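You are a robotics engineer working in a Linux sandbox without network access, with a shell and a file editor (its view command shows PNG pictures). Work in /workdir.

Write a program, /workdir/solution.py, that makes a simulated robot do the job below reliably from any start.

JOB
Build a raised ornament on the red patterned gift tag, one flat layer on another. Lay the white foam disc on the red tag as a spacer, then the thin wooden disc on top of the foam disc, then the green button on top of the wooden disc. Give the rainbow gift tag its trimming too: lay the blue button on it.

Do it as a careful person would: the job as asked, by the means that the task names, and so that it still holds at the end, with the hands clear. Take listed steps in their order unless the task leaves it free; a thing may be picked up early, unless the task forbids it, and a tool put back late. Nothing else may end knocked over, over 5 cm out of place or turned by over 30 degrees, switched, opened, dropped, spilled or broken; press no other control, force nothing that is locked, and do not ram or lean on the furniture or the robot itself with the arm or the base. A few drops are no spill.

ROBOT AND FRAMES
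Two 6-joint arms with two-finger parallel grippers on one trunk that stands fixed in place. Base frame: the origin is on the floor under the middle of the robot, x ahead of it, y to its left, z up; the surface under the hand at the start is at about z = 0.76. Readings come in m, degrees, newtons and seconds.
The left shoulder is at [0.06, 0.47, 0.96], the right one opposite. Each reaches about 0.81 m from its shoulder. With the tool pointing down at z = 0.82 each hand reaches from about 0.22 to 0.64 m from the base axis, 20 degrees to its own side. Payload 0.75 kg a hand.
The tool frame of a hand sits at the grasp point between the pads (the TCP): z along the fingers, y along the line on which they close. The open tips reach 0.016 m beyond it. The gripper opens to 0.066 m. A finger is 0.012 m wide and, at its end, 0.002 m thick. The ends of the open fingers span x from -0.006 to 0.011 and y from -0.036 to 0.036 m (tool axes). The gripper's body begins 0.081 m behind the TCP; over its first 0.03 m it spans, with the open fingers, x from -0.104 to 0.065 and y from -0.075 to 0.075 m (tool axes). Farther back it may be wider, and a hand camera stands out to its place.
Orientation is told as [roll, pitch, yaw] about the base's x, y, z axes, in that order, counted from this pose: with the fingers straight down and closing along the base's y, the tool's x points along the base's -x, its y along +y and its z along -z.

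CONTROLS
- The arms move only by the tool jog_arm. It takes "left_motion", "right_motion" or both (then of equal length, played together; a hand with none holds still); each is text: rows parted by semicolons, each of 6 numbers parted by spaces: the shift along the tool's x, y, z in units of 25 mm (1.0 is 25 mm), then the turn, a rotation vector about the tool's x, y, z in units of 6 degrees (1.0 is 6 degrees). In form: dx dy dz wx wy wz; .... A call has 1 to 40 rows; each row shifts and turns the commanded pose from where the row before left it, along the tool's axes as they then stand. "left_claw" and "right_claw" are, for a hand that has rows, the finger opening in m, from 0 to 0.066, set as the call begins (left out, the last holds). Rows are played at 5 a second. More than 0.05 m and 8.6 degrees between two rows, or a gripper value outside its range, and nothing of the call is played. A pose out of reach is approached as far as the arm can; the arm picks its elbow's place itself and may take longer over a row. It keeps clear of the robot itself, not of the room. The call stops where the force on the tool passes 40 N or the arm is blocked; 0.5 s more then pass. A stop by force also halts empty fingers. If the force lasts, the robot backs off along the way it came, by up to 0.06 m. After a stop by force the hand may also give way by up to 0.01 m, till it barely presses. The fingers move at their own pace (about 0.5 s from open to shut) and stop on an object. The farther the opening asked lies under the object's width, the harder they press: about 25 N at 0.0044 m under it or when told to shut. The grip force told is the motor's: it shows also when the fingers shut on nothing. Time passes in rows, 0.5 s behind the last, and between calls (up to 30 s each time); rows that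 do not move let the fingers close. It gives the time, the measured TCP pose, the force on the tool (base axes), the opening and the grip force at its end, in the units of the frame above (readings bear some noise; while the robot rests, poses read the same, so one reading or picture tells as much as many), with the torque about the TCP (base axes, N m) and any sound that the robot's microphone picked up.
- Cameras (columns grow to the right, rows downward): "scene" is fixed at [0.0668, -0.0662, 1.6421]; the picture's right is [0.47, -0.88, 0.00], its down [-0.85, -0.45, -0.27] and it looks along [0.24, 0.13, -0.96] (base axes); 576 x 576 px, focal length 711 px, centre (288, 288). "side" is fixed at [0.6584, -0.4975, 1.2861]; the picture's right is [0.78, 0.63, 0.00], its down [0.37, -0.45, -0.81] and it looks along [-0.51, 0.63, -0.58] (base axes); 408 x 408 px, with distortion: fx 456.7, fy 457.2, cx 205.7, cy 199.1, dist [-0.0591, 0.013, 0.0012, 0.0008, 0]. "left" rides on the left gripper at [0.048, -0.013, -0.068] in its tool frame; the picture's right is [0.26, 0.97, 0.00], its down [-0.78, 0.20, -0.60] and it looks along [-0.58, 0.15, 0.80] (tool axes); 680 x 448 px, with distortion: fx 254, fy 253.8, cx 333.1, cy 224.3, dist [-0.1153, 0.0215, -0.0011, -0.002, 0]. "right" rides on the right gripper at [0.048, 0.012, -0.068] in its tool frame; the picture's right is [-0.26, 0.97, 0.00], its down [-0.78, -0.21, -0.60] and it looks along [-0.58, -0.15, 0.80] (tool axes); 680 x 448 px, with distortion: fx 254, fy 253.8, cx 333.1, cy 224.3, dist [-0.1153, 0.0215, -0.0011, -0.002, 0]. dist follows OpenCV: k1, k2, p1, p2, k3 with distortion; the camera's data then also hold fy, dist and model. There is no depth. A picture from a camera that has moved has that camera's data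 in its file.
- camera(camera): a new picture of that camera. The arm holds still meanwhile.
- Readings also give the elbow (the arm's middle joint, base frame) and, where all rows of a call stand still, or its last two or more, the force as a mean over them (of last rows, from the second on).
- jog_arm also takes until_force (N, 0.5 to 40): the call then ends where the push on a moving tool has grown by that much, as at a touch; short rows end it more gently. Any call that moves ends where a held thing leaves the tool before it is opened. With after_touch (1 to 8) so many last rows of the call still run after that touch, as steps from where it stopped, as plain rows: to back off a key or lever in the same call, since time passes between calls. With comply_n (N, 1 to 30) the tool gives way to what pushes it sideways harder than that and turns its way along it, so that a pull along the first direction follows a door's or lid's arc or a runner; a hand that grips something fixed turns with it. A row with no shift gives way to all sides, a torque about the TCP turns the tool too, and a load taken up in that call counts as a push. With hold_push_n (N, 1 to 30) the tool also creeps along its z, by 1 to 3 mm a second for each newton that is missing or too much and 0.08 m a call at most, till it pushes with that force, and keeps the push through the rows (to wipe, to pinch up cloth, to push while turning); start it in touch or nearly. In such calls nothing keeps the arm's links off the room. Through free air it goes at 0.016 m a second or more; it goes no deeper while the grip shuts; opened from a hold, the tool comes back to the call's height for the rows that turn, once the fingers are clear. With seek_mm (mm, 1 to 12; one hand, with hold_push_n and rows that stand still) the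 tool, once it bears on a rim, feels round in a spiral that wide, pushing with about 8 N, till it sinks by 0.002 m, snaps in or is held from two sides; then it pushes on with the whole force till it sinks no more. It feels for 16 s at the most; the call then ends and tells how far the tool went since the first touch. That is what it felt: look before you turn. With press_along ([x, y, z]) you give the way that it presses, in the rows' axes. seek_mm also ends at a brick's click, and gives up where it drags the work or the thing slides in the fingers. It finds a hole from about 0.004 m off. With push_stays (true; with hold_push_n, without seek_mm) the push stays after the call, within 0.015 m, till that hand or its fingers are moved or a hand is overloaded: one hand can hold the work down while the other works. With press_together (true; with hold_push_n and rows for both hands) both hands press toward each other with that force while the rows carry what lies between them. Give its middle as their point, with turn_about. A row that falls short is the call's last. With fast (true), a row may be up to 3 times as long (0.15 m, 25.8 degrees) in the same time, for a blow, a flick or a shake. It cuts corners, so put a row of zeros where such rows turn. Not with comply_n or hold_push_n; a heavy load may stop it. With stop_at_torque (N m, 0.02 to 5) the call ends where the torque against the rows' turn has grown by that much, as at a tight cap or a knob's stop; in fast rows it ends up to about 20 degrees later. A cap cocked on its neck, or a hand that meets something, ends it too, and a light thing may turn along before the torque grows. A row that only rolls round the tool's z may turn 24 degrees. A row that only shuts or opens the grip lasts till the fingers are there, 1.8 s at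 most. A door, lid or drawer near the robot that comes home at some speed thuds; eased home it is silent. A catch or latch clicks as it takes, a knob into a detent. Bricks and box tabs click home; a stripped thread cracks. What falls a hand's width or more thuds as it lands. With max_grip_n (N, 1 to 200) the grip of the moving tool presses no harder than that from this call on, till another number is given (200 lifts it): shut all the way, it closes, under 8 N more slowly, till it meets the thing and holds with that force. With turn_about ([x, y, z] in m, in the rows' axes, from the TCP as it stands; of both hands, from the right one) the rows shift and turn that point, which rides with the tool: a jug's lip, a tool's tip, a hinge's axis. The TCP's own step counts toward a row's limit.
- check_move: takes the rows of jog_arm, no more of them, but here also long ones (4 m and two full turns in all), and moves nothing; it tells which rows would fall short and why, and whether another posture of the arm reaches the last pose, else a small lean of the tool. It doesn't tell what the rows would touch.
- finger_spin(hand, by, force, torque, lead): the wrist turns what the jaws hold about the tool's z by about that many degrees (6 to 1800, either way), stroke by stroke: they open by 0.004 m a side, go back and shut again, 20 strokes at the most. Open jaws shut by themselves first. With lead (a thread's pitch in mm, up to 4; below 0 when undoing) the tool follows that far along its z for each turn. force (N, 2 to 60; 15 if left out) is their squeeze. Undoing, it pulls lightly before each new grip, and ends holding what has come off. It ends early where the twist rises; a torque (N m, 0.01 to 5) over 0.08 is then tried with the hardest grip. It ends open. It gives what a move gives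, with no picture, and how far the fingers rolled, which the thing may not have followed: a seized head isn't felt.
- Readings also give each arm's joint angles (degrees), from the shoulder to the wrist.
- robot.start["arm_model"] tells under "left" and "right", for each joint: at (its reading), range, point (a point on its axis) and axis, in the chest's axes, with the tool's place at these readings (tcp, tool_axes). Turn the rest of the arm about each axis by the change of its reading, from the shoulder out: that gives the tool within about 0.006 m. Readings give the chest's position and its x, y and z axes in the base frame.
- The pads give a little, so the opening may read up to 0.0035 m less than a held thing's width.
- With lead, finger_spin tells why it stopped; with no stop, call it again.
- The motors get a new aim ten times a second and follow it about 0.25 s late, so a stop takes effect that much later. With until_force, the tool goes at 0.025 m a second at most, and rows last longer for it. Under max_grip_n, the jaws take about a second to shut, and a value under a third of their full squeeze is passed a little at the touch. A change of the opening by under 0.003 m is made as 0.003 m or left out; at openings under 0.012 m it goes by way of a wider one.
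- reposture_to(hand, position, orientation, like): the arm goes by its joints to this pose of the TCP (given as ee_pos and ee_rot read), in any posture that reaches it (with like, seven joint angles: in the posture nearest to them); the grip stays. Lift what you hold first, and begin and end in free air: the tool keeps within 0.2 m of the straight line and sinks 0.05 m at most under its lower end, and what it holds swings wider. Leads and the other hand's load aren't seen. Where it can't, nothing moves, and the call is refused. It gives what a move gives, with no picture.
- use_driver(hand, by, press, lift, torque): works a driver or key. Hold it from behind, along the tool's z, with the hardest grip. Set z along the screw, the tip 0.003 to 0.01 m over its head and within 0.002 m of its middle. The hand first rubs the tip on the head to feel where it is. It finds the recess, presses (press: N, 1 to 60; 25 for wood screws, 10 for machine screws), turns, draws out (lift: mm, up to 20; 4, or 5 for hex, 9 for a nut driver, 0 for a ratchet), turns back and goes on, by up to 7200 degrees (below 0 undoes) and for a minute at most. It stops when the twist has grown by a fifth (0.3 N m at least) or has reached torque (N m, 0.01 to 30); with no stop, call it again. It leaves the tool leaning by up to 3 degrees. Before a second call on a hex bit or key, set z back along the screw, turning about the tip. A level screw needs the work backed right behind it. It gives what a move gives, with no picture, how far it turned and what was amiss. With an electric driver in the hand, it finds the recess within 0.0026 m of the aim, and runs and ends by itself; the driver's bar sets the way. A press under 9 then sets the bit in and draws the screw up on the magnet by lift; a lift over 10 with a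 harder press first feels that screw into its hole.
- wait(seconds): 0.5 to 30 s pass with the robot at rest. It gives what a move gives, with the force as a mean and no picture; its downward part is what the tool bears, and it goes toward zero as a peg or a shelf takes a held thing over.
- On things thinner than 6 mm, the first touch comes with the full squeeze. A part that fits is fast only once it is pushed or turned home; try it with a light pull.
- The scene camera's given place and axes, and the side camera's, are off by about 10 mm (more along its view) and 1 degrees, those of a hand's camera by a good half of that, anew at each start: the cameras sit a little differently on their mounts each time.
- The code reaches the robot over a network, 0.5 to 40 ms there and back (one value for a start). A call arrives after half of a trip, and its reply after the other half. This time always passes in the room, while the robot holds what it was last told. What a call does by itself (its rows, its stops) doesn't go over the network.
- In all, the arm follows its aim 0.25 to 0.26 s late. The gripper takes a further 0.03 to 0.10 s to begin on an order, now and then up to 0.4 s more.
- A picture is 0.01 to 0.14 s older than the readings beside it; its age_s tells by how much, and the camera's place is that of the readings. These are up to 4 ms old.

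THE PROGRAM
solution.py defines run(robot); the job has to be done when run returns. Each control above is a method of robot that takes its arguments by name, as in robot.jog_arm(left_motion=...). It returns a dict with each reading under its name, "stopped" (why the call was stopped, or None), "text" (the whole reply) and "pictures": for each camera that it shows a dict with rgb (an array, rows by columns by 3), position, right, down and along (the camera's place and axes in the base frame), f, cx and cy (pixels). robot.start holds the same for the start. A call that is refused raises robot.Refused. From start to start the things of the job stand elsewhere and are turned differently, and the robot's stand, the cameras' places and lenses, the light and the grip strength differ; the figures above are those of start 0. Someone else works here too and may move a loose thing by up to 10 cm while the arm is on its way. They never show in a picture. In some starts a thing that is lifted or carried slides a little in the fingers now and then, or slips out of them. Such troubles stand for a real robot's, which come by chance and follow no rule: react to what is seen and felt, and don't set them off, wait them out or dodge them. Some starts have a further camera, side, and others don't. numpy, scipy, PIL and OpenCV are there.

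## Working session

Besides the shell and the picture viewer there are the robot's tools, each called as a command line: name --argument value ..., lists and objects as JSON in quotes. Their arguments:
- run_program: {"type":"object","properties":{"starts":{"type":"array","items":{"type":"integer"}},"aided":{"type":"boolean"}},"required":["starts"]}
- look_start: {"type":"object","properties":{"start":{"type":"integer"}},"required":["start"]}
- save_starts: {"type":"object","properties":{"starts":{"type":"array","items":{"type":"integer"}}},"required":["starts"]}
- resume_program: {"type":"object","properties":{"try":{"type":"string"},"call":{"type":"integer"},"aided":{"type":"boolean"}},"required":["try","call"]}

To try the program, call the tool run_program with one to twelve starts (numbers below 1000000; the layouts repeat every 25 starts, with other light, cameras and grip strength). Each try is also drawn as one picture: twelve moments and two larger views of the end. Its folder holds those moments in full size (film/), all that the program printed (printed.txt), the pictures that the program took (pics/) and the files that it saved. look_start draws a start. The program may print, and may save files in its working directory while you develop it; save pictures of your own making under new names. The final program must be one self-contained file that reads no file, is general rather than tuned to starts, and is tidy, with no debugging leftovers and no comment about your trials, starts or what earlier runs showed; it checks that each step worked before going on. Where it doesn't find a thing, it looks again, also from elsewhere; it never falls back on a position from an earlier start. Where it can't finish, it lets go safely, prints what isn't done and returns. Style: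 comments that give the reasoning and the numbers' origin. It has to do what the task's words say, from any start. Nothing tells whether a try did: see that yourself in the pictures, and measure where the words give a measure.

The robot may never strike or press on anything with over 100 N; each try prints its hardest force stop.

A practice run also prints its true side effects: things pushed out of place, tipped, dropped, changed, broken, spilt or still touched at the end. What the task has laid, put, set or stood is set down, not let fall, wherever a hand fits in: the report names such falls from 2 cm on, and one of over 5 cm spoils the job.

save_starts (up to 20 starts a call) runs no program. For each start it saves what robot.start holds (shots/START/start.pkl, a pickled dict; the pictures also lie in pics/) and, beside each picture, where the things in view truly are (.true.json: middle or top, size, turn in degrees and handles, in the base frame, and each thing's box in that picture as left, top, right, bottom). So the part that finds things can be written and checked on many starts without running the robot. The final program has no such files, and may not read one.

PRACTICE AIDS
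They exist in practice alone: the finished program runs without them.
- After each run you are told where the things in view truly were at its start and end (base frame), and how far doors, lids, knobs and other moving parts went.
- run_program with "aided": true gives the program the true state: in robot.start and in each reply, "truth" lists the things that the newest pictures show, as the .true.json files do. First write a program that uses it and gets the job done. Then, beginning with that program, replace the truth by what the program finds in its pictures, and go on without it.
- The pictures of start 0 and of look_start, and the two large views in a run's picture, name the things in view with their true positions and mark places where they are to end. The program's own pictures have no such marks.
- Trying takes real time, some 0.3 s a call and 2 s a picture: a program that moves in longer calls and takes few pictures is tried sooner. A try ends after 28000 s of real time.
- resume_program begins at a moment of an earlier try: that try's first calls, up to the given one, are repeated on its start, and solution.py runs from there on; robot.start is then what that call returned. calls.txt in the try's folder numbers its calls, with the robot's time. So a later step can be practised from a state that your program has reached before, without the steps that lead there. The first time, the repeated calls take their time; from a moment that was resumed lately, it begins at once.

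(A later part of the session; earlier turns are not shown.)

```bash
cd /workdir; cat src/p2_find.py src/p3_arm.py
```

```text
# ---------------------------------------------------------------- finding the things

EDGE_WEIGHTS = np.array([1.0, 2.5, 2.5], np.float32)       # tints differ less than brightness, and shadows spare them


def has_colour(colour, disc):
    return ((colour >= disc.low) & (colour <= disc.high)).all(-1)


def find_disc(view, disc, area, foot=TABLE, avoid=()):
    """The likeliest middle of a disc that rests at height foot, to about 1 mm, and a score from 0 to 1.

    A place scores if it has the disc's colour just inside the rim, and a step to another colour (for wood on
    wood: to the shadow at its foot) nearly all round.
    """
    step = MM
    pad = int(disc.radius / step) + 5
    points = grid(np.array(area) + np.array([-1, 1, -1, 1]) * pad * step, step, foot + disc.height)
    colour, seen = view.from_above(points, step)
    colour = blur(colour, 0.7)
    fits = has_colour(colour, disc) & seen
    ring = np.zeros((2 * pad + 1,) * 2, np.float32)
    cv2.circle(ring, (pad, pad), int(round(disc.radius / step)) - 3, 1, 2)
    likely = cv2.filter2D(fits.astype(np.float32), -1, ring / ring.sum()) > 0.6
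    for place in avoid:
        likely &= np.linalg.norm(points[..., :2] - place[:2], axis=-1) > disc.radius
    cells = np.argwhere(likely[pad:-pad, pad:-pad]) + pad

    def on_circle(image, middles, radius):
        offsets = np.round(circle(24) * radius / step).astype(int)
        return image[middles[:, :1] + offsets[:, 1], middles[:, 1:] + offsets[:, 0]]

    best = (None, 0.0)
    for first in range(0, len(cells), 20000):
        middles = cells[first:first + 20000]
        inside, outside = disc.radius - 1.6 * MM, disc.radius + 1.6 * MM
        fall = (on_circle(colour, middles, inside) - on_circle(colour, middles, outside)) * EDGE_WEIGHTS
        edge = np.tanh(np.maximum(fall[..., 0] / disc.rim, np.hypot(fall[..., 1], fall[..., 2]) / 0.4))
        edge *= on_circle(seen, middles, outside) & on_circle(fits, middles, disc.radius - 3 * MM)
        # The weaker half of the rim decides, so that corners between other things don't pass.
        score = 0.7 * np.sort(edge, axis=1)[:, 3:15].mean(1) + 0.3 * edge.mean(1)
        if score.max() > best[1]:
            best = (np.r_[points[tuple(middles[score.argmax()])][:2], foot].astype(float), float(score.max()))
    return best


def fit_disc(view, disc, guess, reach):
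    """The middle of a disc's foot from a close view, which may show only a part of it, and a score from 0 to 1.

    Its outline, the far half of the top rim and the near half of the foot rim, is laid where the colour changes most.
    """
    step = 0.25 * MM
    camera = view.pose[:3, 3]
    points = grid(around(guess, disc.radius + reach + 1.5 * disc.height + 3 * MM), step, guess[2] + disc.height)
    colour, seen = view.from_above(points, step)
    colour = blur(colour, 0.4 * MM / step)
    slope_y, slope_x = np.gradient(colour * EDGE_WEIGHTS, step / MM, axis=(0, 1))
    normals = circle(48)
    top = guess[:2] + normals * disc.radius * 0.98          # the edges are slightly rounded
    near = normals @ (camera[:2] - guess[:2]) > 0
    # Seen in the plane of the top, the foot lies a little nearer to the camera.
    outline = top + near[:, None] * (camera[:2] - top) * disc.height / (camera[2] - guess[2])
    inside = top - normals * 1.3 * MM
    if disc is WOOD:                                        # on the table, little but its shaded side stands out
        outline, normals = np.r_[outline, top[near]], np.r_[normals, normals[near]]
    shifts = np.argwhere(np.ones((2 * int(reach / step) + 1,) * 2)) - int(reach / step)

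    def at(image, places):
        cells = np.round((places - points[0, 0, :2]) / step).astype(int) + shifts[:, None]
        return image[np.clip(cells[..., 1], 0, image.shape[0] - 1), np.clip(cells[..., 0], 0, image.shape[1] - 1)]

    strength = np.linalg.norm(at(slope_x, outline) * normals[:, :1] + at(slope_y, outline) * normals[:, 1:], axis=-1)
    # The rim of a disc below is told apart by green/blue, the one tint that shade and the red tag's glow leave alone.
    tint = at(colour[..., 2], outline - normals * MM)
    strength *= (tint > disc.low[2] - 0.08) & (tint < disc.high[2] + 0.15)
    # Hidden parts count neither way, but a quarter of the outline has to show.
    shown = at(seen, outline)
    score = (strength / (strength + 0.15) * shown).sum(1) / np.maximum(shown.sum(1), len(outline) / 4)
    coloured = at(has_colour(colour, disc) & seen, inside).sum(1) / np.maximum(at(seen, inside).sum(1), 1)
    score *= np.minimum(1, 0.2 + 1.2 * coloured)
    return guess + np.r_[shifts[score.argmax()] * step, 0], float(score.max())


def tag_picture(tag, turn, step):
    """The tints of a tag seen from above, with zeros round it."""
    half = int(0.56 * np.hypot(tag.length, tag.width) / step)
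    offsets = np.dstack(np.meshgrid(*[np.arange(-half, half + 1) * step] * 2))
    stations = ((np.arange(len(tag.tints)) + 0.5) / len(tag.tints) - 0.5) * tag.length
    along = offsets @ heading(turn)[:2]
    tints = np.dstack([np.interp(along, stations, channel) for channel in np.array(tag.tints).T])
    return (tints * (beyond_tag(tag, turn, offsets) < 0)[..., None]).astype(np.float32)


def beyond_tag(tag, turn, offsets):
    """How far outside a tag's outline the points at these offsets from its middle lie."""
    along = offsets @ heading(turn)[:2]
    across = abs(offsets @ heading(turn + np.pi / 2)[:2]) - tag.width / 2
    corner = (along - tag.length / 2 + across + tag.cut) / np.sqrt(2)
    return np.max([abs(along) - tag.length / 2, across, corner], axis=0)


def find_tag(views, tag, known=None):
    """A tag's middle and turn from views that may each show a part, and a score: the share of it that is seen right.

    A part alone may fit in several ways, so the known middle and turn are kept if they fit nearly as well.
    """
    step = 2 * MM
    points = grid(np.array(AREA) + (-0.08, 0, 0, 0), step, TABLE)
    total = np.zeros(points.shape[:2] + (2,), np.float32)
    count = np.zeros(points.shape[:2], np.float32)
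    for view in views:
        colour, seen = view.from_above(points, step)
        seen &= ~is_dark(colour)                            # an arm is in the way
        if tag is not RED:
            seen &= colour[..., 1] < 0.42                   # the red tag would pass for a very strong pink
        total += colour[..., 1:] * seen[..., None]
        count += seen
    evidence = np.dstack([total / np.maximum(count, 1)[..., None], np.minimum(count, 1)])

    def gains(turn):
        """By how much the tag explains the tints better than bare table does, for each place of its middle."""
        tints = tag_picture(tag, turn, step)
        energy = (tints ** 2).sum(2)
        gain = cv2.matchTemplate(evidence, np.dstack([2 * tints, -energy]), cv2.TM_CCORR) / energy.sum()
        return np.pad(gain, len(tints) // 2)

    best = (None, 0.0, 0.0)
    for turn in np.radians(np.arange(0, 360, 5)):
        gain = gains(turn)
        if gain.max() > best[2]:
            best = (points.reshape(-1, 3)[gain.argmax()].astype(float), turn, float(gain.max()))
    if known is not None:
        column, row = np.round((known[0] - points[0, 0])[:2] / step).astype(int)
        gain = float(gains(known[1])[row, column])
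        if gain > 0.93 * best[2]:
            best = (*known, gain)
    return best


# ---------------------------------------------------------------- an arm

JOINTS = [0, 1, 3, 4, 5, 6]         # the readings list a seventh joint, which is fixed
# Friction holds each joint about this far behind its command, whichever way it moves (shoulder to wrist).
FRICTION = np.radians([0.22, 1.1, 0.4, 0.28, 0.42, 0.25])
# The last stretch to an exact pose: wider than the friction's play, and with the signs of a move downward.
RUN_UP = np.radians([0.9, 3.2, 1.5, 1.2, -2.0, 0.9])
CREEP = np.array([-0.8, 0, 0]) * MM                         # how far the tool creeps on after that, as it sinks
ROW_SHIFT, ROW_TURN = 25 * MM, np.radians(6)                # the units of jog_arm
WRIST = 0.2                         # from the TCP back to where the wrist's axes meet
REACH = 0.59                        # from the shoulder to the wrist, with the elbow still bent by 33 degrees


class Trouble(Exception):
    """A step can't go on as it was planned."""


def pointing(yaw, tilt=0.0):
    """Tool axes with the fingers leaning by tilt toward the direction yaw, and closing level across it."""
    return Rotation.from_euler("ZY", [yaw, -tilt]).as_matrix() @ STRAIGHT_DOWN


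def between(start, goal, parts):
    change = difference(goal, start)
    return [nudged(start, change * part) for part in parts]


class Arm:
    """Moves one arm to where it is truly wanted, in spite of its friction and of the offset of its readings."""

    def __init__(self, robot, side):
        self.robot, self.side = robot, side
        self.outward = 1 if side == "left" else -1
        model, chest = robot.start["arm_model"][side], np.array(robot.start["chest position"])
        self.zero = np.radians(model["at"])[JOINTS]
        self.axes = np.array(model["axis"])[JOINTS]
        self.axes /= np.linalg.norm(self.axes, axis=1, keepdims=True)
        self.pivots = np.array(model["point"])[JOINTS] + chest
        self.shoulder = self.pivots[1]
        self.home = pose_of(np.array(model["tcp"]) + chest, square_axes(np.array(model["tool_axes"]).T))
        self.note(robot.start)
        self.command = self.reading
        self.offset = np.zeros(6)           # from the read pose to the true one
        self.sag = np.zeros(6)              # command less reading at which the joints are slack
        self.mount = None                   # the camera's pose in the tool frame
        self.disc = None                    # the disc in the fingers
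        self.held = None                    # the middle of its foot in the tool frame

    @property
    def tool(self):
        return nudged(self.reading, self.offset)

    def holds(self):
        """The pads and the foam give, so the opening reads somewhat under the held disc's width."""
        return self.disc.radius < self.gap < 2 * self.disc.radius + MM

    def note(self, reply):
        def told(name):
            return np.array(reply[f"{self.side}_{name}"], float)

        self.reading = pose_of(told("ee_pos"),
                               Rotation.from_euler("xyz", told("ee_rot"), degrees=True).as_matrix() @ STRAIGHT_DOWN)
        self.angles = self.solve(self.reading, np.radians(told("joint angles"))[JOINTS])
        self.gap, self.force = float(told("finger_gap")), told("wrist_force")

    def forward(self, angles):
        """The tool's pose at these joint angles, and how it changes with each."""
        chain, axes, pivots = np.eye(4), [], []
        for axis, pivot, turn in zip(self.axes, self.pivots, angles - self.zero):
            axes.append(chain[:3, :3] @ axis)
            pivots.append(apply(chain, pivot))
            rotation = cv2.Rodrigues(axis * turn)[0]
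            chain = chain @ pose_of(pivot - rotation @ pivot, rotation)
        pose = chain @ self.home
        return pose, np.c_[np.cross(axes, pose[:3, 3] - pivots), axes].T

    def solve(self, pose, angles):
        for _ in range(15):
            now, slopes = self.forward(angles)
            change = np.linalg.solve(slopes.T @ slopes + 1e-5 * np.eye(6), slopes.T @ difference(pose, now))
            angles = angles + np.clip(change, -0.3, 0.3)
            angles[2] = max(angles[2], np.radians(15))      # the elbow is never put straight
            if abs(change).max() < 1e-5:
                break
        return angles

    def stretch(self, pose):
        """How far from the shoulder the wrist is when the tool has this pose."""
        return np.linalg.norm(apply(nudged(pose, -self.offset), [0, 0, -WRIST]) - self.shoulder)

    def play(self, poses, claw=None, **options):
        """Leads the commanded pose through the poses, within jog_arm's limits for a row and for a call."""
        rows = []
        for pose in poses:
            change = difference(pose, self.command)
            count = int(max(np.linalg.norm(change[:3]) / 0.045, np.linalg.norm(change[3:]) / np.radians(8))) + 1
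            for part in between(self.command, pose, np.arange(1, count + 1) / count):
                row = difference(part, self.command).reshape(2, 3) @ self.command[:3, :3] / [[ROW_SHIFT], [ROW_TURN]]
                rows.append(" ".join(f"{value:.5f}" for value in row.ravel()))
                self.command = part
        if claw is not None:
            options[f"{self.side}_claw"] = claw
        for first in range(0, len(rows), 40):
            reply = self.robot.jog_arm(**{f"{self.side}_motion": ";".join(rows[first:first + 40])}, **options)
            self.note(reply)
            if reply["stopped"]:
                self.command = self.reading
                raise Trouble(reply["stopped"])

    def aim(self, aims, **options):
        self.play([self.forward(angles + self.sag)[0] for angles in aims], **options)

    def travel(self, goal, pace=30 * MM, **options):
        """A straight move, good to a few millimetres: each joint is commanded ahead by its friction."""
        goal = nudged(goal, -self.offset)
        change = difference(goal, self.reading)
        size = max(np.linalg.norm(change[:3]) / pace, np.linalg.norm(change[3:]) / np.radians(7))
        parts = np.linspace(0, 1, int(1.5 * size) + 3)[1:]
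        aims, angles = [], self.angles
        for pose in between(self.reading, goal, parts ** 2 * (3 - 2 * parts)):      # eased at both ends
            before, angles = angles, self.solve(pose, angles)
            aims.append(angles + FRICTION * np.tanh((angles - before) / np.radians(0.03)))
        self.aim(aims + [aims[-1], angles], **options)

    def rise_to(self, height):
        """Straight up. What a try falls short by, the next one aims too high by."""
        aim = pose_of(np.r_[self.tool[:2, 3], height], self.tool[:3, :3])
        for _ in range(3):
            if self.tool[2, 3] > height - 3 * MM:
                break
            self.travel(aim)
            aim = shifted(aim, (height - self.tool[2, 3]) * UP)

    def arrive(self, goal):
        """Gets to the goal within a millimetre. Friction repeats if every joint comes the same way each time, so
        the miss of one short run-up is made good in the next."""
        goal = nudged(shifted(goal, -CREEP), -self.offset)
        angles = self.solve(goal, self.angles)
        for tolerance in np.linspace(0.6, 2.4, 10):
            self.aim([angles + np.sign(RUN_UP) * FRICTION - RUN_UP * part for part in (1, 1, 0.6, 0.3, 0.1, 0)])
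            self.sag += 0.7 * (angles - self.angles)
            miss = difference(self.reading, goal)
            roll = miss[3:] @ goal[:3, 0]       # it would set one fingertip higher than the other
            if max(np.hypot(*miss[:2]) / MM, abs(miss[2]) / (3 * MM), abs(roll) / np.radians(0.6)) < tolerance:
                return
        raise Trouble("the arm doesn't get to its pose")

    def sink(self, depth):
        self.play([shifted(self.command, -depth * UP)])

    def feel_down(self, height, beyond):
        """Goes on from arrive() to a touch that is expected with the TCP at that height, but no farther than beyond
        it; tells whether the touch came.

        On the way the force reads the friction, steady to 1 N, and a touch adds about 2.5 N for each millimetre.
        """
        forces = [self.force[2]]
        if self.tool[2, 3] > height + 5 * MM:
            self.sink(self.tool[2, 3] - height - 3.5 * MM)
        heights = [self.tool[2, 3]]
        while heights[-1] > height - beyond:
            forces.append(self.force[2])
            self.sink(1.1 * MM)
            heights.append(self.tool[2, 3])
            pushes = self.force[2] - np.median(forces) > 2.5 and heights[-2] - heights[-1] < 0.6 * MM
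            if pushes or (len(heights) > 4 and heights[-5] - heights[-1] < 0.8 * MM):
                return True
        self.aim([self.angles])             # with the command left ahead of it, the tool would creep on
        return False

    def ease_off(self):
        """Takes the push off. With the command 3 mm up, still within the friction, the tool creeps just clear."""
        slack = self.forward(self.angles + self.sag)[0]
        self.play([shifted(slack, 3 * MM * UP)] * 8)

    def set_fingers(self, opening, force=200):
        """Under 8 N the fingers close slowly, so more rows are waited then."""
        self.play([self.command] * (6 if force < 8 else 2), claw=opening, max_grip_n=force)
```

```bash
cd /workdir; sed -n 1,330p src/p4_job.py
```

```text
# ---------------------------------------------------------------- the job

CLEAR = TABLE + 0.10                # TCP height at which an empty hand travels
MARGIN = 5 * MM                     # between each open finger and the disc that it is to take
CENTRED = 5 * MM                    # a disc this near to the middle of the one below counts as on top of it
ALIKE = 0.3                         # a picture that is placed right matches the map by 0.4 to 0.8
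# Places (x, y outward, yaw) from which a hand's camera sees its fingers against the light table, and the things.
STATIONS = ((0.33, 0.26, -1.0), (0.28, 0.33, -0.5), (0.42, 0.22, -1.9), (0.33, 0.08, -0.7))
ROUNDS = 14                         # the four steps, and ten more tries among them
Grip = namedtuple("Grip", "cost arm tilt pick_yaw lay_yaw")


def grip_pose(place, yaw, tilt):
    """The tool's pose on a disc at that place: the fingertips' lowest corner is level with the disc's foot.

    The more the fingers lean, the nearer to that corner the disc must be, or the tips' edge would pass over it.
    """
    axes = pointing(yaw, tilt)
    lead = np.interp(tilt, np.radians([0, 15, 30]), [4.9, 2.7, 1.5]) * MM
    return pose_of(place - lead * heading(yaw) - axes @ [TIP_NEAR, 0, TIP_Z], axes)


def on_pile(foot):
    return foot[2] > TABLE + 5 * MM         # higher than on a tag or on the mat


def cylinder(disc, foot):
    rim = np.c_[circle(16) * disc.radius, np.zeros(16)] + foot
    return np.r_[rim, rim + disc.height * UP]


class Job:
    def __init__(self, robot):
        self.robot = robot
        self.arms = [Arm(robot, side) for side in ("left", "right")]
        self.map = None
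        self.stations = itertools.cycle(STATIONS)
        self.calibrated = False
        self.places = {}                    # the middle of each found thing's foot
        self.turns = {}                     # the direction of each found tag's cut end
        self.touches = []                   # by how much the table was felt higher than it was seen, at each pick
        self.laid = set()                   # the discs that were set down, and seen, where they belong
        self.decoys = {disc: [] for disc in DISCS}      # places where a close look didn't bear out the disc

    # ---- seeing

    def picture(self, camera):
        return self.robot.camera(camera=camera)["pictures"][camera]

    def scene_view(self):
        view = View(self.picture("scene"))
        view.pose = self.map.view.pose
        return view

    @staticmethod
    def hand_view(arm, picture, tool, gap):
        view = View(picture)
        view.pose = tool @ arm.mount
        cover_fingers(view, tool, gap)
        return view

    def calibrate(self):
        """Finds each hand camera's place on its hand, each arm's offset and the scene camera's true pose.

        Three pictures a hand, at three heights and openings: the known rise between them gives the map its scale.
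        """
        x, y, yaw = next(self.stations)
        for arm in self.arms:
            arm.offset = np.zeros(6)
            self.park(arm)
        self.map = TableMap(View(self.picture("scene")))
        told = self.map.view.pose
        views, takes = [], []

        def doubts(poses):
            parts, last_arm, last_offset = [difference(poses[-1], told) / spread(15 * MM, 1.2)], None, None
            for pose, (arm, reading) in zip(poses, takes):
                offset = difference(pose @ np.linalg.inv(arm.mount), reading)
                parts.append((offset - last_offset) / spread(MM, 0.5) if arm is last_arm else offset / spread(8 * MM, 4))
                last_arm, last_offset = arm, offset
            return np.concatenate(parts)

        for arm in self.arms:
            shots = []
            for height, opening in ((0.17, OPEN), (0.12, 0.048), (0.07, 0.03)):
                goal = pose_of([x, y * arm.outward, TABLE + height], pointing(yaw * arm.outward))
                arm.travel(goal, claw=opening)
                shots.append((self.picture(arm.side), arm.reading, arm.gap))
            self.park(arm)
            nominal = np.linalg.inv(shots[0][1]) @ told_pose(shots[0][0])
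            arm.mount, share = fit_mount([(picture, gap) for picture, _, gap in shots], nominal)
            for picture, reading, gap in shots:
                views.append(self.hand_view(arm, picture, nudged(reading, arm.offset), gap))
                takes.append((arm, reading))
                if picture is shots[0][0]:
                    self.map.search(views[-1], reading)
                likeness = self.map.place(views, doubts)
                arm.offset = difference(views[-1].pose @ np.linalg.inv(arm.mount), reading)
            log('cal', arm.side, round(share, 2), np.round(likeness, 2), show(difference(arm.mount, nominal)), show(arm.offset), show(difference(self.map.view.pose, told)))
            if share < 0.6 or min(likeness) < ALIKE:
                raise Trouble(f"the {arm.side} camera's pictures don't fit the fingers or the table")
        self.calibrated = True

    def look(self, arm):
        """A picture from the hand, placed on the map, which also brings the arm's offset up to date."""
        view = self.hand_view(arm, self.picture(arm.side), arm.tool, arm.gap)
        expected, scene, to_tool = view.pose, self.map.view.pose, np.linalg.inv(arm.mount)

        def doubts(poses):
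            return np.r_[difference(poses[0] @ to_tool, arm.tool) / spread(3 * MM, 1),
                         difference(poses[1], scene) / spread(1e-3 * MM, 1e-4)]

        likeness = self.map.place([view], doubts)[0]
        if likeness > ALIKE:
            arm.offset = difference(view.pose @ to_tool, arm.reading)
        else:
            view.pose = expected
        log('look', arm.side, round(likeness, 2), show(arm.offset))
        return view

    def sightings(self, disc, last, views):
        """Places where a disc may be, with score and view: where it was, then under another disc, then anywhere."""
        for view in views if last is not None else ():
            yield *find_disc(view, disc, around(last, 5 * MM), last[2]), view
        for rider, base in STEPS:
            if base is disc and rider in self.places:
                above = self.places[rider]
                # Only in the pile: on the bare table, the wood round a button would pass for the wooden disc.
                if self.level_at(above, disc) > TABLE or (last is not None and apart(above, last) < disc.radius):
                    for view in views:
                        yield *fit_disc(view, disc, np.r_[above[:2], max(above[2] - disc.height, TABLE)], 0.01), view
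        finds = [(*find_disc(view, disc, DISC_AREA, avoid=self.decoys[disc]), view) for view in views]
        yield max(finds, key=lambda find: find[1])

    def locate(self, thing, views):
        """Looks for a thing in the views and notes its place; tells whether it is found."""
        last = self.places.pop(thing, None)
        if thing in TAGS:
            place, turn, score = find_tag(views, thing, None if last is None else (last, self.turns[thing]))
            log('locate', thing.name, place, np.degrees(turn), round(score, 2))
            if score > 0.3:
                self.places[thing], self.turns[thing] = place, turn
            return score > 0.3
        for place, score, view in self.sightings(thing, last, views):
            log('sight', thing.name, place, round(score, 2))
            if score > 0.4:
                stayed = last is not None and apart(place, last) < 3 * MM       # then the close look was more exact
                self.places[thing] = last if stayed else place
                self.settle(thing, view)
                return True
        return False

    def settle(self, disc, view):
        """Moves a disc's place along the view's line of sight to the height of what it lies on."""
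        ray = view.pose[:3, 3] - self.places[disc]
        self.places[disc] = self.places[disc] + ray / ray[2] * (self.level_at(self.places[disc], disc) - self.places[disc][2])

    def measure(self, disc, view, reach=3 * MM):
        """Refines a disc's place from a close view, in which others may hide it in part; tells whether it is there."""
        for other in DISCS:
            if other is not disc and other in self.places:
                if self.places[other][2] > self.places[disc][2] + disc.height / 2:
                    view = view.without(cylinder(other, self.places[other]))
        place, score = fit_disc(view, disc, self.places[disc], reach)
        log('measure', disc.name, place, ((place - self.places[disc]) / MM).round(1), round(score, 2))
        if score > 0.35:
            self.places[disc] = place
        return score > 0.35

    def survey(self):
        """With both hands out of the way, finds all things anew and checks that what was laid still lies right."""
        for arm in self.arms:
            self.park(arm)
        self.map.view = self.scene_view()
        for thing in TAGS + DISCS[::-1]:    # from the top down, as a disc is sought under the one that goes on it
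            self.locate(thing, [self.map.view])
        for disc, base in STEPS:
            if disc in self.places:
                self.settle(disc, self.map.view)
            if not self.rests_on(disc, base):
                self.laid.discard(disc)

    def look_around(self, thing):
        """Looks for a thing that the scene camera doesn't show from three places with each hand."""
        for arm in self.arms:
            views = []
            for x, y, yaw in STATIONS[1:]:
                arm.travel(pose_of([x, y * arm.outward, TABLE + 0.15], pointing(yaw * arm.outward)))
                views.append(self.look(arm))
            self.park(arm)
            if self.locate(thing, views + [self.scene_view()]):
                return
        if thing in DISCS:
            self.decoys[thing].clear()
        raise Trouble(f"the {thing.name} isn't found")

    # ---- what lies where

    def outside(self, thing, points):
        """How far outside a thing's outline the points lie, seen from above."""
        offsets = np.asarray(points)[..., :2] - self.places[thing][:2]
        if thing in TAGS:
            return beyond_tag(thing, self.turns[thing], offsets)
        return np.linalg.norm(offsets, axis=-1) - thing.radius

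    def top(self, thing):
        return self.places[thing][2] + thing.height

    def level_at(self, place, disc):
        """The height at which the disc rests at that place: on the table, on a tag or on a disc laid before it."""
        earlier = [thing for thing in TAGS + DISCS[:DISCS.index(disc)] if thing in self.places]
        return max([TABLE] + [self.top(thing) for thing in earlier if self.outside(thing, place) < 0])

    def riders(self, thing):
        """The discs that lie on a thing, directly or not."""
        return [disc for disc in DISCS if disc in self.places and thing in self.places
                and self.places[disc][2] > self.places[thing][2] + thing.height / 2
                and self.outside(thing, self.places[disc]) < 0]

    def shift_pile(self, disc, place):
        shift = place - self.places[disc]
        for member in [disc] + self.riders(disc):
            self.places[member] = self.places[member] + shift

    def rests_on(self, disc, base):
        if disc not in self.places or base not in self.places:
            return False
        if base in TAGS:
            return self.outside(base, self.places[disc]) < -disc.radius - 8 * MM       # well within its edges
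        return apart(self.places[disc], self.places[base]) < CENTRED

    def spot_on(self, base, disc):
        """The middle of the base's top; on a tag, the nearest place along it that no stray disc is in the way of."""
        middle = self.places[base] + base.height * UP
        if base in TAGS:
            strays = [other for other in DISCS if other in self.places and other not in self.laid | {disc}]
            for shift in (0, 10, -10, 20, -20, 28, -28):
                spot = middle + shift * MM * heading(self.turns[base])
                if all(self.outside(other, spot) > disc.radius + 2 * MM for other in strays):
                    return spot
        return middle

    # ---- planning

    def best_yaw(self, arm, disc, place, tilt):
        """The cost and the direction of the best grip on a disc at that place; the cost is endless if out of reach."""
        straight = np.arctan2(*(place - arm.shoulder)[1::-1])
        # The ground that the fingers sweep, with their flare up to the foam's height.
        sweep = np.array([(x * MM, side * (disc.radius + y * MM), TIP_Z)
                          for x in (-3, 1, 5, 9, 12) for y in (0, 3, 6, 9) for side in (-1, 1)])
        best = (np.inf, straight)
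        for turn in np.radians(np.arange(-90, 91, 7.5)):
            pose = grip_pose(place, straight + turn, tilt)
            stretch = arm.stretch(shifted(pose, 0.03 * UP))
            if stretch > REACH:
                continue
            cost = 0.6 * abs(turn) + max(0.0, stretch - 0.565) / 0.025      # a stretched arm is less exact
            for other in self.places:
                if other is not disc and self.top(other) > place[2] + 0.2 * MM and self.outside(other, place) > 0:
                    lack = max(0.0, 1 - self.outside(other, apply(pose, sweep)).min() / (4 * MM))
                    cost += 0.3 * min(lack, 4) if other is RED else 4 * lack ** 2       # RED is thin enough to stand on
            best = min(best, (cost, straight + turn))
        return best

    def plan(self, disc, start, end):
        """The best arm and lean for a move. Far places need a lean, and a disc must be laid with the one it had."""
        grips = []
        for arm in self.arms:
            for tilt in np.radians(np.arange(0, 33, 4)):
                (first, pick_yaw), (second, lay_yaw) = (self.best_yaw(arm, disc, place, tilt) for place in (start, end))
                grips.append(Grip(first + second + np.degrees(tilt) / 10 + (tilt / 0.35) ** 4, arm, tilt, pick_yaw, lay_yaw))
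        return min(grips, key=lambda grip: grip.cost)

    def relay(self, disc, end, direct):
        """A free place in the middle over which two moves cost less than the direct one, with the first's grip."""
        spots = grid((0.27, 0.46, -0.09, 0.091), 0.03, TABLE).reshape(-1, 3).astype(float)
        room = np.min([self.outside(other, spots) for other in self.places], axis=0)
        best = (direct.cost, end, direct)
        for spot in spots[np.argsort(np.linalg.norm(spots[:, :2] - (0.3, 0), axis=1) + (room < disc.radius + 0.01))[:4]]:
            first, second = self.plan(disc, self.places[disc], spot), self.plan(disc, spot, end)
            if first.cost + second.cost + 2 < best[0]:
                best = (first.cost + second.cost + 2, spot, first)
        return best[1:]

    # ---- acting

    def park(self, arm):
        """Takes a hand up and to its own side, out of the scene camera's sight of the things."""
        place = np.array([0.36, 0.43 * arm.outward, TABLE + 0.19])
        if np.linalg.norm(arm.tool[:3, 3] - place) > 0.03:
            arm.rise_to(CLEAR)
            arm.travel(pose_of(place, pointing(0)), claw=OPEN)

    @staticmethod
    def check_hold(arm):
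        if not arm.holds():
            raise Trouble(f"the {arm.disc.name} isn't in the fingers")

    def pick(self, disc, grip):
        arm = grip.arm

        def pose(height):
            # An error in the map's scale puts the fingertips too far along the line of sight; earlier touches tell it.
            grasp = grip_pose(self.places[disc], grip.pick_yaw, grip.tilt)
            sight = grasp[:3, :3] @ (arm.mount[:3, 3] - [TIP_NEAR, 0, TIP_Z])
            return shifted(grasp, height * UP + sight / sight[2] * np.median(self.touches or [0]))

        arm.travel(pose(CLEAR - TABLE - TIP_Z))
        arm.travel(pose(0.04), claw=2 * (disc.radius + MARGIN))
        view = self.look(arm)
        place, score = find_disc(view, disc, around(self.places[disc], 0.012), self.places[disc][2])
        log('close', disc.name, round(score, 2))
        if score > 0.4:
            self.places[disc] = place
        if not ((score > 0.4 or self.riders(disc)) and self.measure(disc, view)):
            self.decoys[disc].append(self.places.pop(disc))
            raise Trouble(f"the {disc.name} isn't where it was seen")
        for _ in range(3):
            arm.arrive(pose(disc.height + 6 * MM))
            if not self.measure(disc, self.look(arm)):
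                raise Trouble(f"the {disc.name} has moved")
            if apart(arm.tool[:3, 3] + CREEP, pose(0)[:3, 3]) < 1.2 * MM:
                break
        # On the pile the fingers stop halfway down the disc, or they would take the one below along.
        foot = self.places[disc]
        felt = arm.feel_down(pose(0)[2, 3], -disc.height / 2 - 0.3 * MM if on_pile(foot) else 6 * MM)
        early = arm.tool[2, 3] - pose(0)[2, 3]
        log('felt', felt, round(early / MM, 2), show(difference(arm.tool, pose(0))), 'bias', round(np.median(self.touches or [0]) / MM, 2))
```

```bash
cd /workdir; sed -n 331,700p src/p4_job.py; cat dev/tail.py dev/build.sh
```

```text
        if early > disc.height + MM:
            raise Trouble(f"the fingers came down on something beside the {disc.name}")
        if felt and not on_pile(foot):
            self.touches.append(np.clip(early + np.median(self.touches or [0]), -2 * MM, 2 * MM))
            foot = foot + (early - np.clip(early, -MM, MM)) * UP        # beyond the scatter: it lies on the mat
        if disc is FOAM:
            arm.ease_off()                  # its gentle grip couldn't push the fingertips over the table
        arm.set_fingers(0, disc.grip)
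        arm.disc, arm.held = disc, apply(np.linalg.inv(arm.tool), foot) * (1, 0, 1)     # the fingers have centred it
        log('grip', arm.gap, show(difference(arm.tool, pose(0))), (arm.held / MM).round(1))
        self.check_hold(arm)
        if disc is not FOAM:
            arm.ease_off()

    def carry(self, arm, end, axes):
        """Takes the held disc over to above end, only 14 mm above what is in the way, so that a slip does no harm."""
        start = apply(arm.tool, arm.held)
        way = np.linspace(start, end, 30)
        tops = [self.top(other) for other in self.places
                if other not in [arm.disc] + self.riders(arm.disc) and self.outside(other, way).min() < 0.04]
        height = max(tops + [end[2], self.level_at(start, arm.disc)]) + 14 * MM
        arm.rise_to(arm.tool[2, 3] + height - start[2])
        self.check_hold(arm)
        arm.travel(pose_of(np.r_[end[:2], height] - axes @ arm.held, axes), pace=20 * MM)

    def watch_held(self, arm):
        """A look from the hand, which shows whether the held disc has slid. The foam is too far out of round for it."""
        self.check_hold(arm)
        view = self.look(arm)
        self.shift_pile(arm.disc, apply(arm.tool, arm.held))
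        if arm.disc is not FOAM and self.measure(arm.disc, view, 5 * MM):
            arm.held = apply(np.linalg.inv(arm.tool), self.places[arm.disc])
            log('held', (arm.held / MM).round(1))
        return view

    def bring(self, base, end, grip):
        """Carries the held disc to its base, and after it if that has been moved; gives the base, spot and axes."""
        arm, disc, yaw = grip.arm, grip.arm.disc, grip.lay_yaw
        origin = self.places[disc]
        for _ in range(4):
            self.carry(arm, end, pointing(yaw, grip.tilt))
            view = self.watch_held(arm)
            if base is None:
                return base, end, pointing(yaw, grip.tilt)
            if base in DISCS and self.measure(base, view, 5 * MM):
                return base, self.spot_on(base, disc), pointing(yaw, grip.tilt)
            found = self.locate(base, [view.without(cylinder(disc, self.places[disc])), self.scene_view()])
            if found and base in TAGS and apart(self.spot_on(base, disc), end) < 4 * MM:
                return base, end, pointing(yaw, grip.tilt)
            cost, yaw = self.best_yaw(arm, disc, self.spot_on(base, disc), grip.tilt) if found else (np.inf, 0)
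            if cost == np.inf:
                # Its base is gone or out of this grip's reach: the disc goes back, and all is planned anew.
                base, end, yaw = None, origin, grip.pick_yaw
            else:
                end = self.spot_on(base, disc)
        raise Trouble(f"the place for the {disc.name} isn't seen clearly")

    def lower(self, arm, end, axes):
        """Lowers the held disc onto end. The foam would give before a touch is felt and be dragged along, so over
        the pile the disc stops at the height seen, within a millimetre of it."""
        goal = pose_of(end - axes @ arm.held, axes)
        arm.arrive(shifted(goal, 6 * MM * UP))
        self.check_hold(arm)
        felt = arm.feel_down(goal[2, 3], -1.4 * MM if on_pile(end) else 6 * MM)
        log('lowered', felt, show(difference(arm.tool, goal)))
        if felt:
            arm.ease_off()

    def lay(self, base, end, grip):
        """Sets the held disc down on the base, or without one at end, and checks how it lies."""
        arm, disc = grip.arm, grip.arm.disc
        base, end, axes = self.bring(base, end, grip)
        self.lower(arm, end, axes)
        aim = end
        for tolerance in (1.3 * MM, 1.6 * MM, 2 * MM) if base in DISCS else ():
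            self.watch_held(arm)
            log('off', ((self.places[disc] - end) / MM).round(1))
            if apart(self.places[disc], end) < tolerance:
                break
            aim = aim + 0.5 * np.clip(end - self.places[disc], -2 * MM, 2 * MM) * (1, 1, 0)     # half of it is chance
            arm.rise_to(arm.tool[2, 3] + 8 * MM)
            self.lower(arm, aim, axes)
        self.let_go(arm)
        view = self.look(arm)
        pile = [other for other in DISCS[::-1] if other is disc or disc in self.riders(other)]
        if all([self.measure(member, view, 5 * MM) for member in pile]) and self.rests_on(disc, dict(STEPS)[disc]):
            self.laid.add(disc)
            log('LAID', disc.name, ((self.places[disc] - self.places[dict(STEPS)[disc]]) / MM).round(1))

    def let_go(self, arm):
        """Opens wide enough for the foam to spring back, or to clear the whole pile, and rises."""
        disc, foot = arm.disc, apply(arm.tool, arm.held)
        if arm.holds():
            self.shift_pile(disc, np.r_[foot[:2], self.level_at(foot, disc)])
        arm.disc = None
        arm.set_fingers(2 * ((FOAM if on_pile(foot) else disc).radius + MARGIN))
        arm.rise_to(arm.tool[2, 3] + 0.03)

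    def free_hands(self):
        """After a failed move: what is still in the fingers is set down where it is."""
        for arm in self.arms:
            if arm.disc:
                try:
                    if arm.holds():
                        foot = apply(arm.tool, arm.held)
                        self.lower(arm, np.r_[foot[:2], self.level_at(foot, arm.disc)], arm.tool[:3, :3])
                finally:
                    self.let_go(arm)

    def do(self, disc, base):
        for thing in (disc, base):
            if thing not in self.places:
                self.look_around(thing)
        end = self.spot_on(base, disc)
        grip = self.plan(disc, self.places[disc], end)
        if grip.cost > 6:
            spot, grip = self.relay(disc, end, grip)
            if spot is not end:
                base, end = None, spot
        log('plan', disc.name, grip.arm.side, round(grip.cost, 1), np.degrees(grip[2:]), base and base.name)
        if grip.cost == np.inf:
            raise Trouble(f"the {disc.name} or its place is out of reach")
        self.pick(disc, grip)
        self.lay(base, end, grip)

    def undone(self):
        return [(disc, base) for disc, base in STEPS if disc not in self.laid]


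def run(robot):
    job = Job(robot)
    for left in range(ROUNDS, -1, -1):
        try:
            job.free_hands()
            if not job.calibrated:
                job.calibrate()
            job.survey()
            if not job.undone() or not left:
                break
            job.do(*job.undone()[0])
        except (Trouble, robot.Refused) as trouble:
            print(f"A move failed: {trouble}.")
    for disc, base in job.undone():
        print(f"Not done: the {disc.name} doesn't lie on the {base.name}.")


# ======== dev tail
import pickle as _pk, time as _time
np.set_printoptions(precision=4, suppress=True, linewidth=200)
_N={"spare dauber foam":"foam","wooden disc":"wood","green button":"green","blue button":"blue","red gift tag":"red","rainbow gift tag":"rainbow"}
_S={'t':0,'n':0,'pics':0,'truth':{},'log':[]}
def show(x): return np.r_[x[:3]*1000,np.degrees(x[3:6])].round(1)
_F=[]
def log(*a):
    line='%5.0f #%d p%d '%(_S['t'],_S['n'],_S['pics'])+' '.join(str(x) for x in a)
    _F.append(line)
    if a[0] in('STOPPED',): _print(line[:160])
_print=print
def print(*a):
    log('PRINT',*a); _print(_S['t'],*a)
class _Rob:
    def __init__(s,r): s.r=r; s.start=r.start; s.Refused=r.Refused
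    def __getattr__(s,k):
        f=getattr(s.r,k)
        def g(**kw):
            r=f(**kw);_S['n']+=1;_S['t']=r.get('t',_S['t'])
            if k=='camera':_S['pics']+=1
            _S['log'].append((k,kw,{a:b for a,b in r.items() if a not in('pictures','text','truth')}))
            if r.get('stopped'): log('STOPPED',r['stopped'])
            tr=r.get('truth')
            if tr and k=='camera':
                for t in (tr if isinstance(tr,list) else tr['things']):
                    if t['name'] in _N:
                        v=(tuple(t['centre']),t.get('tilt'))
                        if _S['truth'].get(t['name'])!=v: log('   TRUE',_N[t['name']],*v,t.get('yaw'))
                        _S['truth'][t['name']]=v
            return r
        return g
_view_init=View.__init__
_views=[]
def _vi(s,p):
    _view_init(s,p);_views.append((_S['pics'],s))
View.__init__=_vi
_looks=[]
_look=Job.look
def _lk(s,arm):
    rec=dict(n=_S['pics']+1,side=arm.side,reading=arm.reading,before=arm.offset,mount=arm.mount,places={k.name:v.copy() for k,v in s.places.items()},turns={k.name:v for k,v in s.turns.items()},disc=arm.disc and arm.disc.name,held=arm.held,gap=arm.gap,scene=s.map.view.pose,mapn=[n for n,v in _views if v.picture is s.map.view.picture][0])
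    v=_look(s,arm);rec['after']=arm.offset;_looks.append(rec);return v
Job.look=_lk
_run=run
def run(robot):
    t0=_time.process_time()
    try: _run(_Rob(robot))
    finally:
        _pk.dump({'log':_S['log'],'looks':_looks,'views':[(n,v.pose,{k:x for k,x in v.picture.items() if k!='rgb'},cv2.imencode('.png',v.picture['rgb'])[1],cv2.imencode('.png',v.usable)[1]) for n,v in _views]},open('log.pkl','wb'))
        open('log.txt','w').write('\n'.join(_F)+'\n')
        _print('cpu %.0f s'%(_time.process_time()-t0))
cd /workdir; cat src/p0_head.py src/p1_view.py src/p2_find.py src/p3_arm.py src/p4_job.py > dev/vis.py; cat dev/vis.py dev/tail.py > solution.py; python3 -m py_compile solution.py
```

```bash
cd /workdir; ls runs | tail -20; grep -v "sight\|locate" runs/013_start5/log.txt | cut -c1-150
```

```text
009_start2
010_start0
011_start0
011_start2
011_start4
011_start5
012_start0
012_start1
012_start14
012_start2
012_start20
012_start22
012_start5
012_start7
013_start13
013_start19
013_start5
013_start7
013_start8
013_start9
    8 #3 p1    TRUE foam (0.449, -0.116, 0.763) 0 -129.0
    8 #3 p1    TRUE red (0.356, -0.099, 0.76) 0 -152.0
    8 #3 p1    TRUE wood (0.437, 0.051, 0.762) 0 156.0
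    8 #3 p1    TRUE green (0.342, -0.212, 0.761) 0 50.0
    8 #3 p1    TRUE blue (0.42, 0.201, 0.761) 0 -9.0
    8 #3 p1    TRUE rainbow (0.31, 0.173, 0.761) 0 -48.0
   21 #11 p4 cal left 1.0 [0.57 0.62 0.6 ] [-3.2 -5.6  4.   0.7  0.1  0.1] [ 1.3  2.3  2.4 -1.1  0.8  3.1] [  0.5  -5.6 -10.9   0.7   0.3  -0.3]
   39 #19 p7 cal right 0.97 [0.57 0.62 0.59 0.48 0.47 0.46] [14.7 -0.4 -5.3 -0.3  0.1  0.3] [-1.8 -2.8  1.  -1.5  0.9  0.6] [  0.9  -3.4 -12.8   0.7  
   39 #20 p8 plan white foam disc right 0.0 [ 0.     42.4564 51.6309] red gift tag
   59 #23 p9 look right 0.7 [ 2.2 -4.3 -0.2 -1.5  0.8  0.7]
   59 #23 p9 close white foam disc 0.78
   59 #23 p9 measure white foam disc [ 0.4492 -0.1152  0.76  ] [1.2 0.8 0. ] 0.64
   64 #27 p10 look right 0.72 [ 2.6 -4.7 -0.1 -1.5  0.8  0.8]
   64 #27 p10 measure white foam disc [ 0.4492 -0.1155  0.76  ] [ 0.  -0.3  0. ] 0.62
   68 #31 p10 felt True 1.37 [ 0.9 -0.5  1.4 -0.2  0.4 -0.1] bias 0.0
   73 #33 p10 grip 0.0211 [ 0.4 -1.5  1.2 -0.6  0.8 -0.2] [ 2.5  0.  18.2]
   79 #37 p11    TRUE foam (0.356, -0.099, 0.775) 1 -120.0
   79 #37 p11 look right 0.59 [ 2.2 -4.  -1.  -1.8  0.3  0.7]
   79 #38 p12    TRUE foam (0.355, -0.099, 0.775) 1 -120.0
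   85 #44 p12 lowered True [ 1.1 -0.  -0.2 -0.1 -0.  -0.1]
   90 #48 p13    TRUE foam (0.357, -0.1, 0.764) 0 -120.0
   90 #48 p13 look right 0.59 [ 2.5 -4.1 -0.7 -1.8  0.5  0.7]
   90 #48 p13 measure white foam disc [ 0.3569 -0.0979  0.7604] [0.7 0.  0. ] 0.87
   90 #48 p13 LAID white foam disc [ 0.9 -1.9  0.4]
   97 #51 p14 plan wooden disc right 3.5 [20.     54.1153 51.4005] white foam disc
  107 #54 p15 look right 0.6 [ 4.7 -4.1 -3.3 -2.  -0.   0.7]
  107 #54 p15 close wooden disc 0.81
  107 #54 p15 measure wooden disc [0.439  0.0523 0.76  ] [0.  0.3 0. ] 0.55
  118 #61 p16 look right 0.52 [ 5.  -4.6 -3.  -1.9  0.1  0.7]
  118 #61 p16 measure wooden disc [0.4393 0.0528 0.76  ] [0.2 0.5 0. ] 0.51
  121 #64 p16 felt True 0.23 [-0.3 -1.3  0.2 -0.   0.6 -0.1] bias 1.37
  122 #65 p16 grip 0.0238 [ 1.9 -2.6  0.4 -0.1  0.3 -0.2] [ 5.   0.  19.6]
  131 #70 p17    TRUE wood (0.355, -0.101, 0.785) 1 153.0
  131 #70 p17 look right 0.49 [ 1.4 -3.6 -2.6 -2.1 -0.2  0.7]
  131 #70 p17 measure wooden disc [ 0.3551 -0.0977  0.7816] [0.7 0.3 0. ] 0.64
  131 #70 p17 held [ 4.4 -0.4 19.8]
  131 #70 p17 measure white foam disc [ 0.3557 -0.0982  0.7604] [-1.2 -0.3  0. ] 0.75
  138 #76 p17 lowered False [-0.9 -1.   0.4 -0.3  0.4  0.1]
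  138 #77 p18    TRUE wood (0.354, -0.103, 0.771) 0 153.0
  138 #77 p18 look right 0.51 [ 1.5 -3.8 -2.9 -2.   0.1  0.9]
  138 #77 p18 measure wooden disc [ 0.3546 -0.0989  0.7676] [0.  0.5 0. ] 0.77
  138 #77 p18 held [ 4.1 -0.1 19.9]
  138 #77 p18 off [-1.1 -0.7  0.2]
  141 #80 p19    TRUE wood (0.354, -0.102, 0.769) 0 152.0
  141 #80 p19 look right 0.53 [ 1.1 -3.8 -2.6 -1.8  0.   0.7]
  141 #80 p19 measure wooden disc [ 0.3536 -0.0996  0.7674] [-1.  -0.8  0. ] 0.71
  141 #80 p19 measure white foam disc [ 0.3567 -0.0977  0.7604] [1.  0.5 0. ] 0.86
  141 #80 p19 LAID wooden disc [-3.1 -1.9  7. ]
  148 #83 p20 plan green button right 0.0 [ 0.     42.9784 51.589 ] wooden disc
  155 #86 p21 look right 0.5 [-0.3 -3.4  0.7 -1.7  0.8  0.6]
  155 #86 p21 close green button 0.99
  155 #86 p21 measure green button [ 0.3403 -0.2098  0.76  ] [0.2 0.3 0. ] 0.82
  159 #89 p22 look right 0.43 [-0.3 -4.   1.3 -1.5  0.9  0.5]
  159 #89 p22 measure green button [ 0.3403 -0.2095  0.76  ] [0.  0.3 0. ] 0.83
  163 #94 p22 felt True 0.48 [ 0.1 -0.   0.5  0.2  0.1 -0.2] bias 1.49
  165 #95 p22 grip 0.0147 [ 0.6 -0.8  0.4  0.3  0.3 -0.2] [ 3.4  0.  18. ]
  172 #99 p23    TRUE green (0.356, -0.104, 0.786) 1 59.0
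  172 #99 p23 look right 0.61 [ 2.4 -4.3 -0.7 -1.8  0.5  0.7]
  172 #99 p23 measure green button [ 0.3563 -0.1017  0.7838] [0.2 0.3 0. ] 0.86
  172 #99 p23 held [ 3. -0. 18.]
  172 #99 p23 measure wooden disc [ 0.3526 -0.1004  0.7674] [-1.  -0.8  0. ] 0.73
  179 #106 p23 lowered False [-0.3 -1.7  0.9 -0.7  0.6 -0.1]
  179 #107 p24    TRUE green (0.352, -0.105, 0.774) 1 58.0
  179 #107 p24 look right 0.57 [ 2.  -4.2 -1.1 -1.7  0.3  0.7]
  179 #107 p24 measure green button [ 0.3517 -0.1025  0.7719] [ 0.  -0.3  0. ] 0.8
  179 #107 p24 held [ 3.2 -0.2 18. ]
  179 #107 p24 off [-0.9 -2.1  0.5]
  188 #114 p24 lowered False [-0.5 -1.9  0.5 -0.4  0.4 -0. ]
  188 #115 p25    TRUE green (0.353, -0.104, 0.774) 1 59.0
  188 #115 p25 look right 0.57 [ 2.1 -4.2 -0.9 -1.7  0.3  0.7]
  188 #115 p25 measure green button [ 0.3526 -0.1014  0.7722] [0. 0. 0.] 0.8
  188 #115 p25 held [ 3.2 -0.2 18. ]
  188 #115 p25 off [-0.  -1.   0.8]
  193 #119 p26    TRUE green (0.353, -0.104, 0.773) 0 59.0
  193 #119 p26 look right 0.59 [ 2.4 -3.9 -0.9 -1.8  0.4  0.7]
  193 #119 p26 measure green button [ 0.3526 -0.1021  0.7714] [ 0.  -0.8  0. ] 0.8
  193 #119 p26 measure wooden disc [ 0.3528 -0.1006  0.7674] [ 0.2 -0.3  0. ] 0.67
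  193 #119 p26 measure white foam disc [ 0.3569 -0.0982  0.7604] [ 0.2 -0.5  0. ] 0.86
  193 #119 p26 LAID green button [-0.3 -1.5  4. ]
  200 #122 p27 plan blue button left 0.0 [  0.     -36.2258 -49.1941] rainbow gift tag
  207 #125 p28 look left 0.57 [ 3.2  2.9  2.  -1.1  0.7  3.1]
  207 #125 p28 close blue button 1.0
  207 #125 p28 measure blue button [0.4235 0.204  0.76  ] [0.5 0.  0. ] 0.87
  215 #130 p29 look left 0.58 [ 3.4  3.1  1.8 -1.1  0.8  3.4]
  215 #130 p29 measure blue button [0.4235 0.2037 0.76  ] [ 0.  -0.3  0. ] 0.87
  218 #134 p29 felt True 0.1 [-0.2 -0.1  0.1  0.   0.2  0.4] bias 1.6
  220 #135 p29 grip 0.0145 [1.9 2.7 0.1 0.2 0.1 0.6] [ 3.6 -0.  17.7]
  226 #139 p30    TRUE blue (0.31, 0.176, 0.779) 0 -23.0
  226 #139 p30 look left 0.56 [ 1.4  4.8  0.7 -1.2  0.6  3.2]
  226 #139 p30 measure blue button [0.3118 0.1802 0.777 ] [ 0.2 -0.5  0. ] 0.81
  226 #139 p30 held [ 3.1 -0.1 17.7]
  237 #149 p31 lowered True [-0.2  0.4 -1.3  0.   0.   0.2]
  242 #153 p32    TRUE blue (0.309, 0.176, 0.764) 0 -23.0
  242 #153 p32 look left 0.59 [ 1.5  4.4  1.1 -1.2  0.9  3.3]
  242 #153 p32 measure blue button [0.3113 0.1807 0.763 ] [0.5 1.  0. ] 0.82
  242 #153 p32 LAID blue button [-0.7  2.7  3. ]
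```

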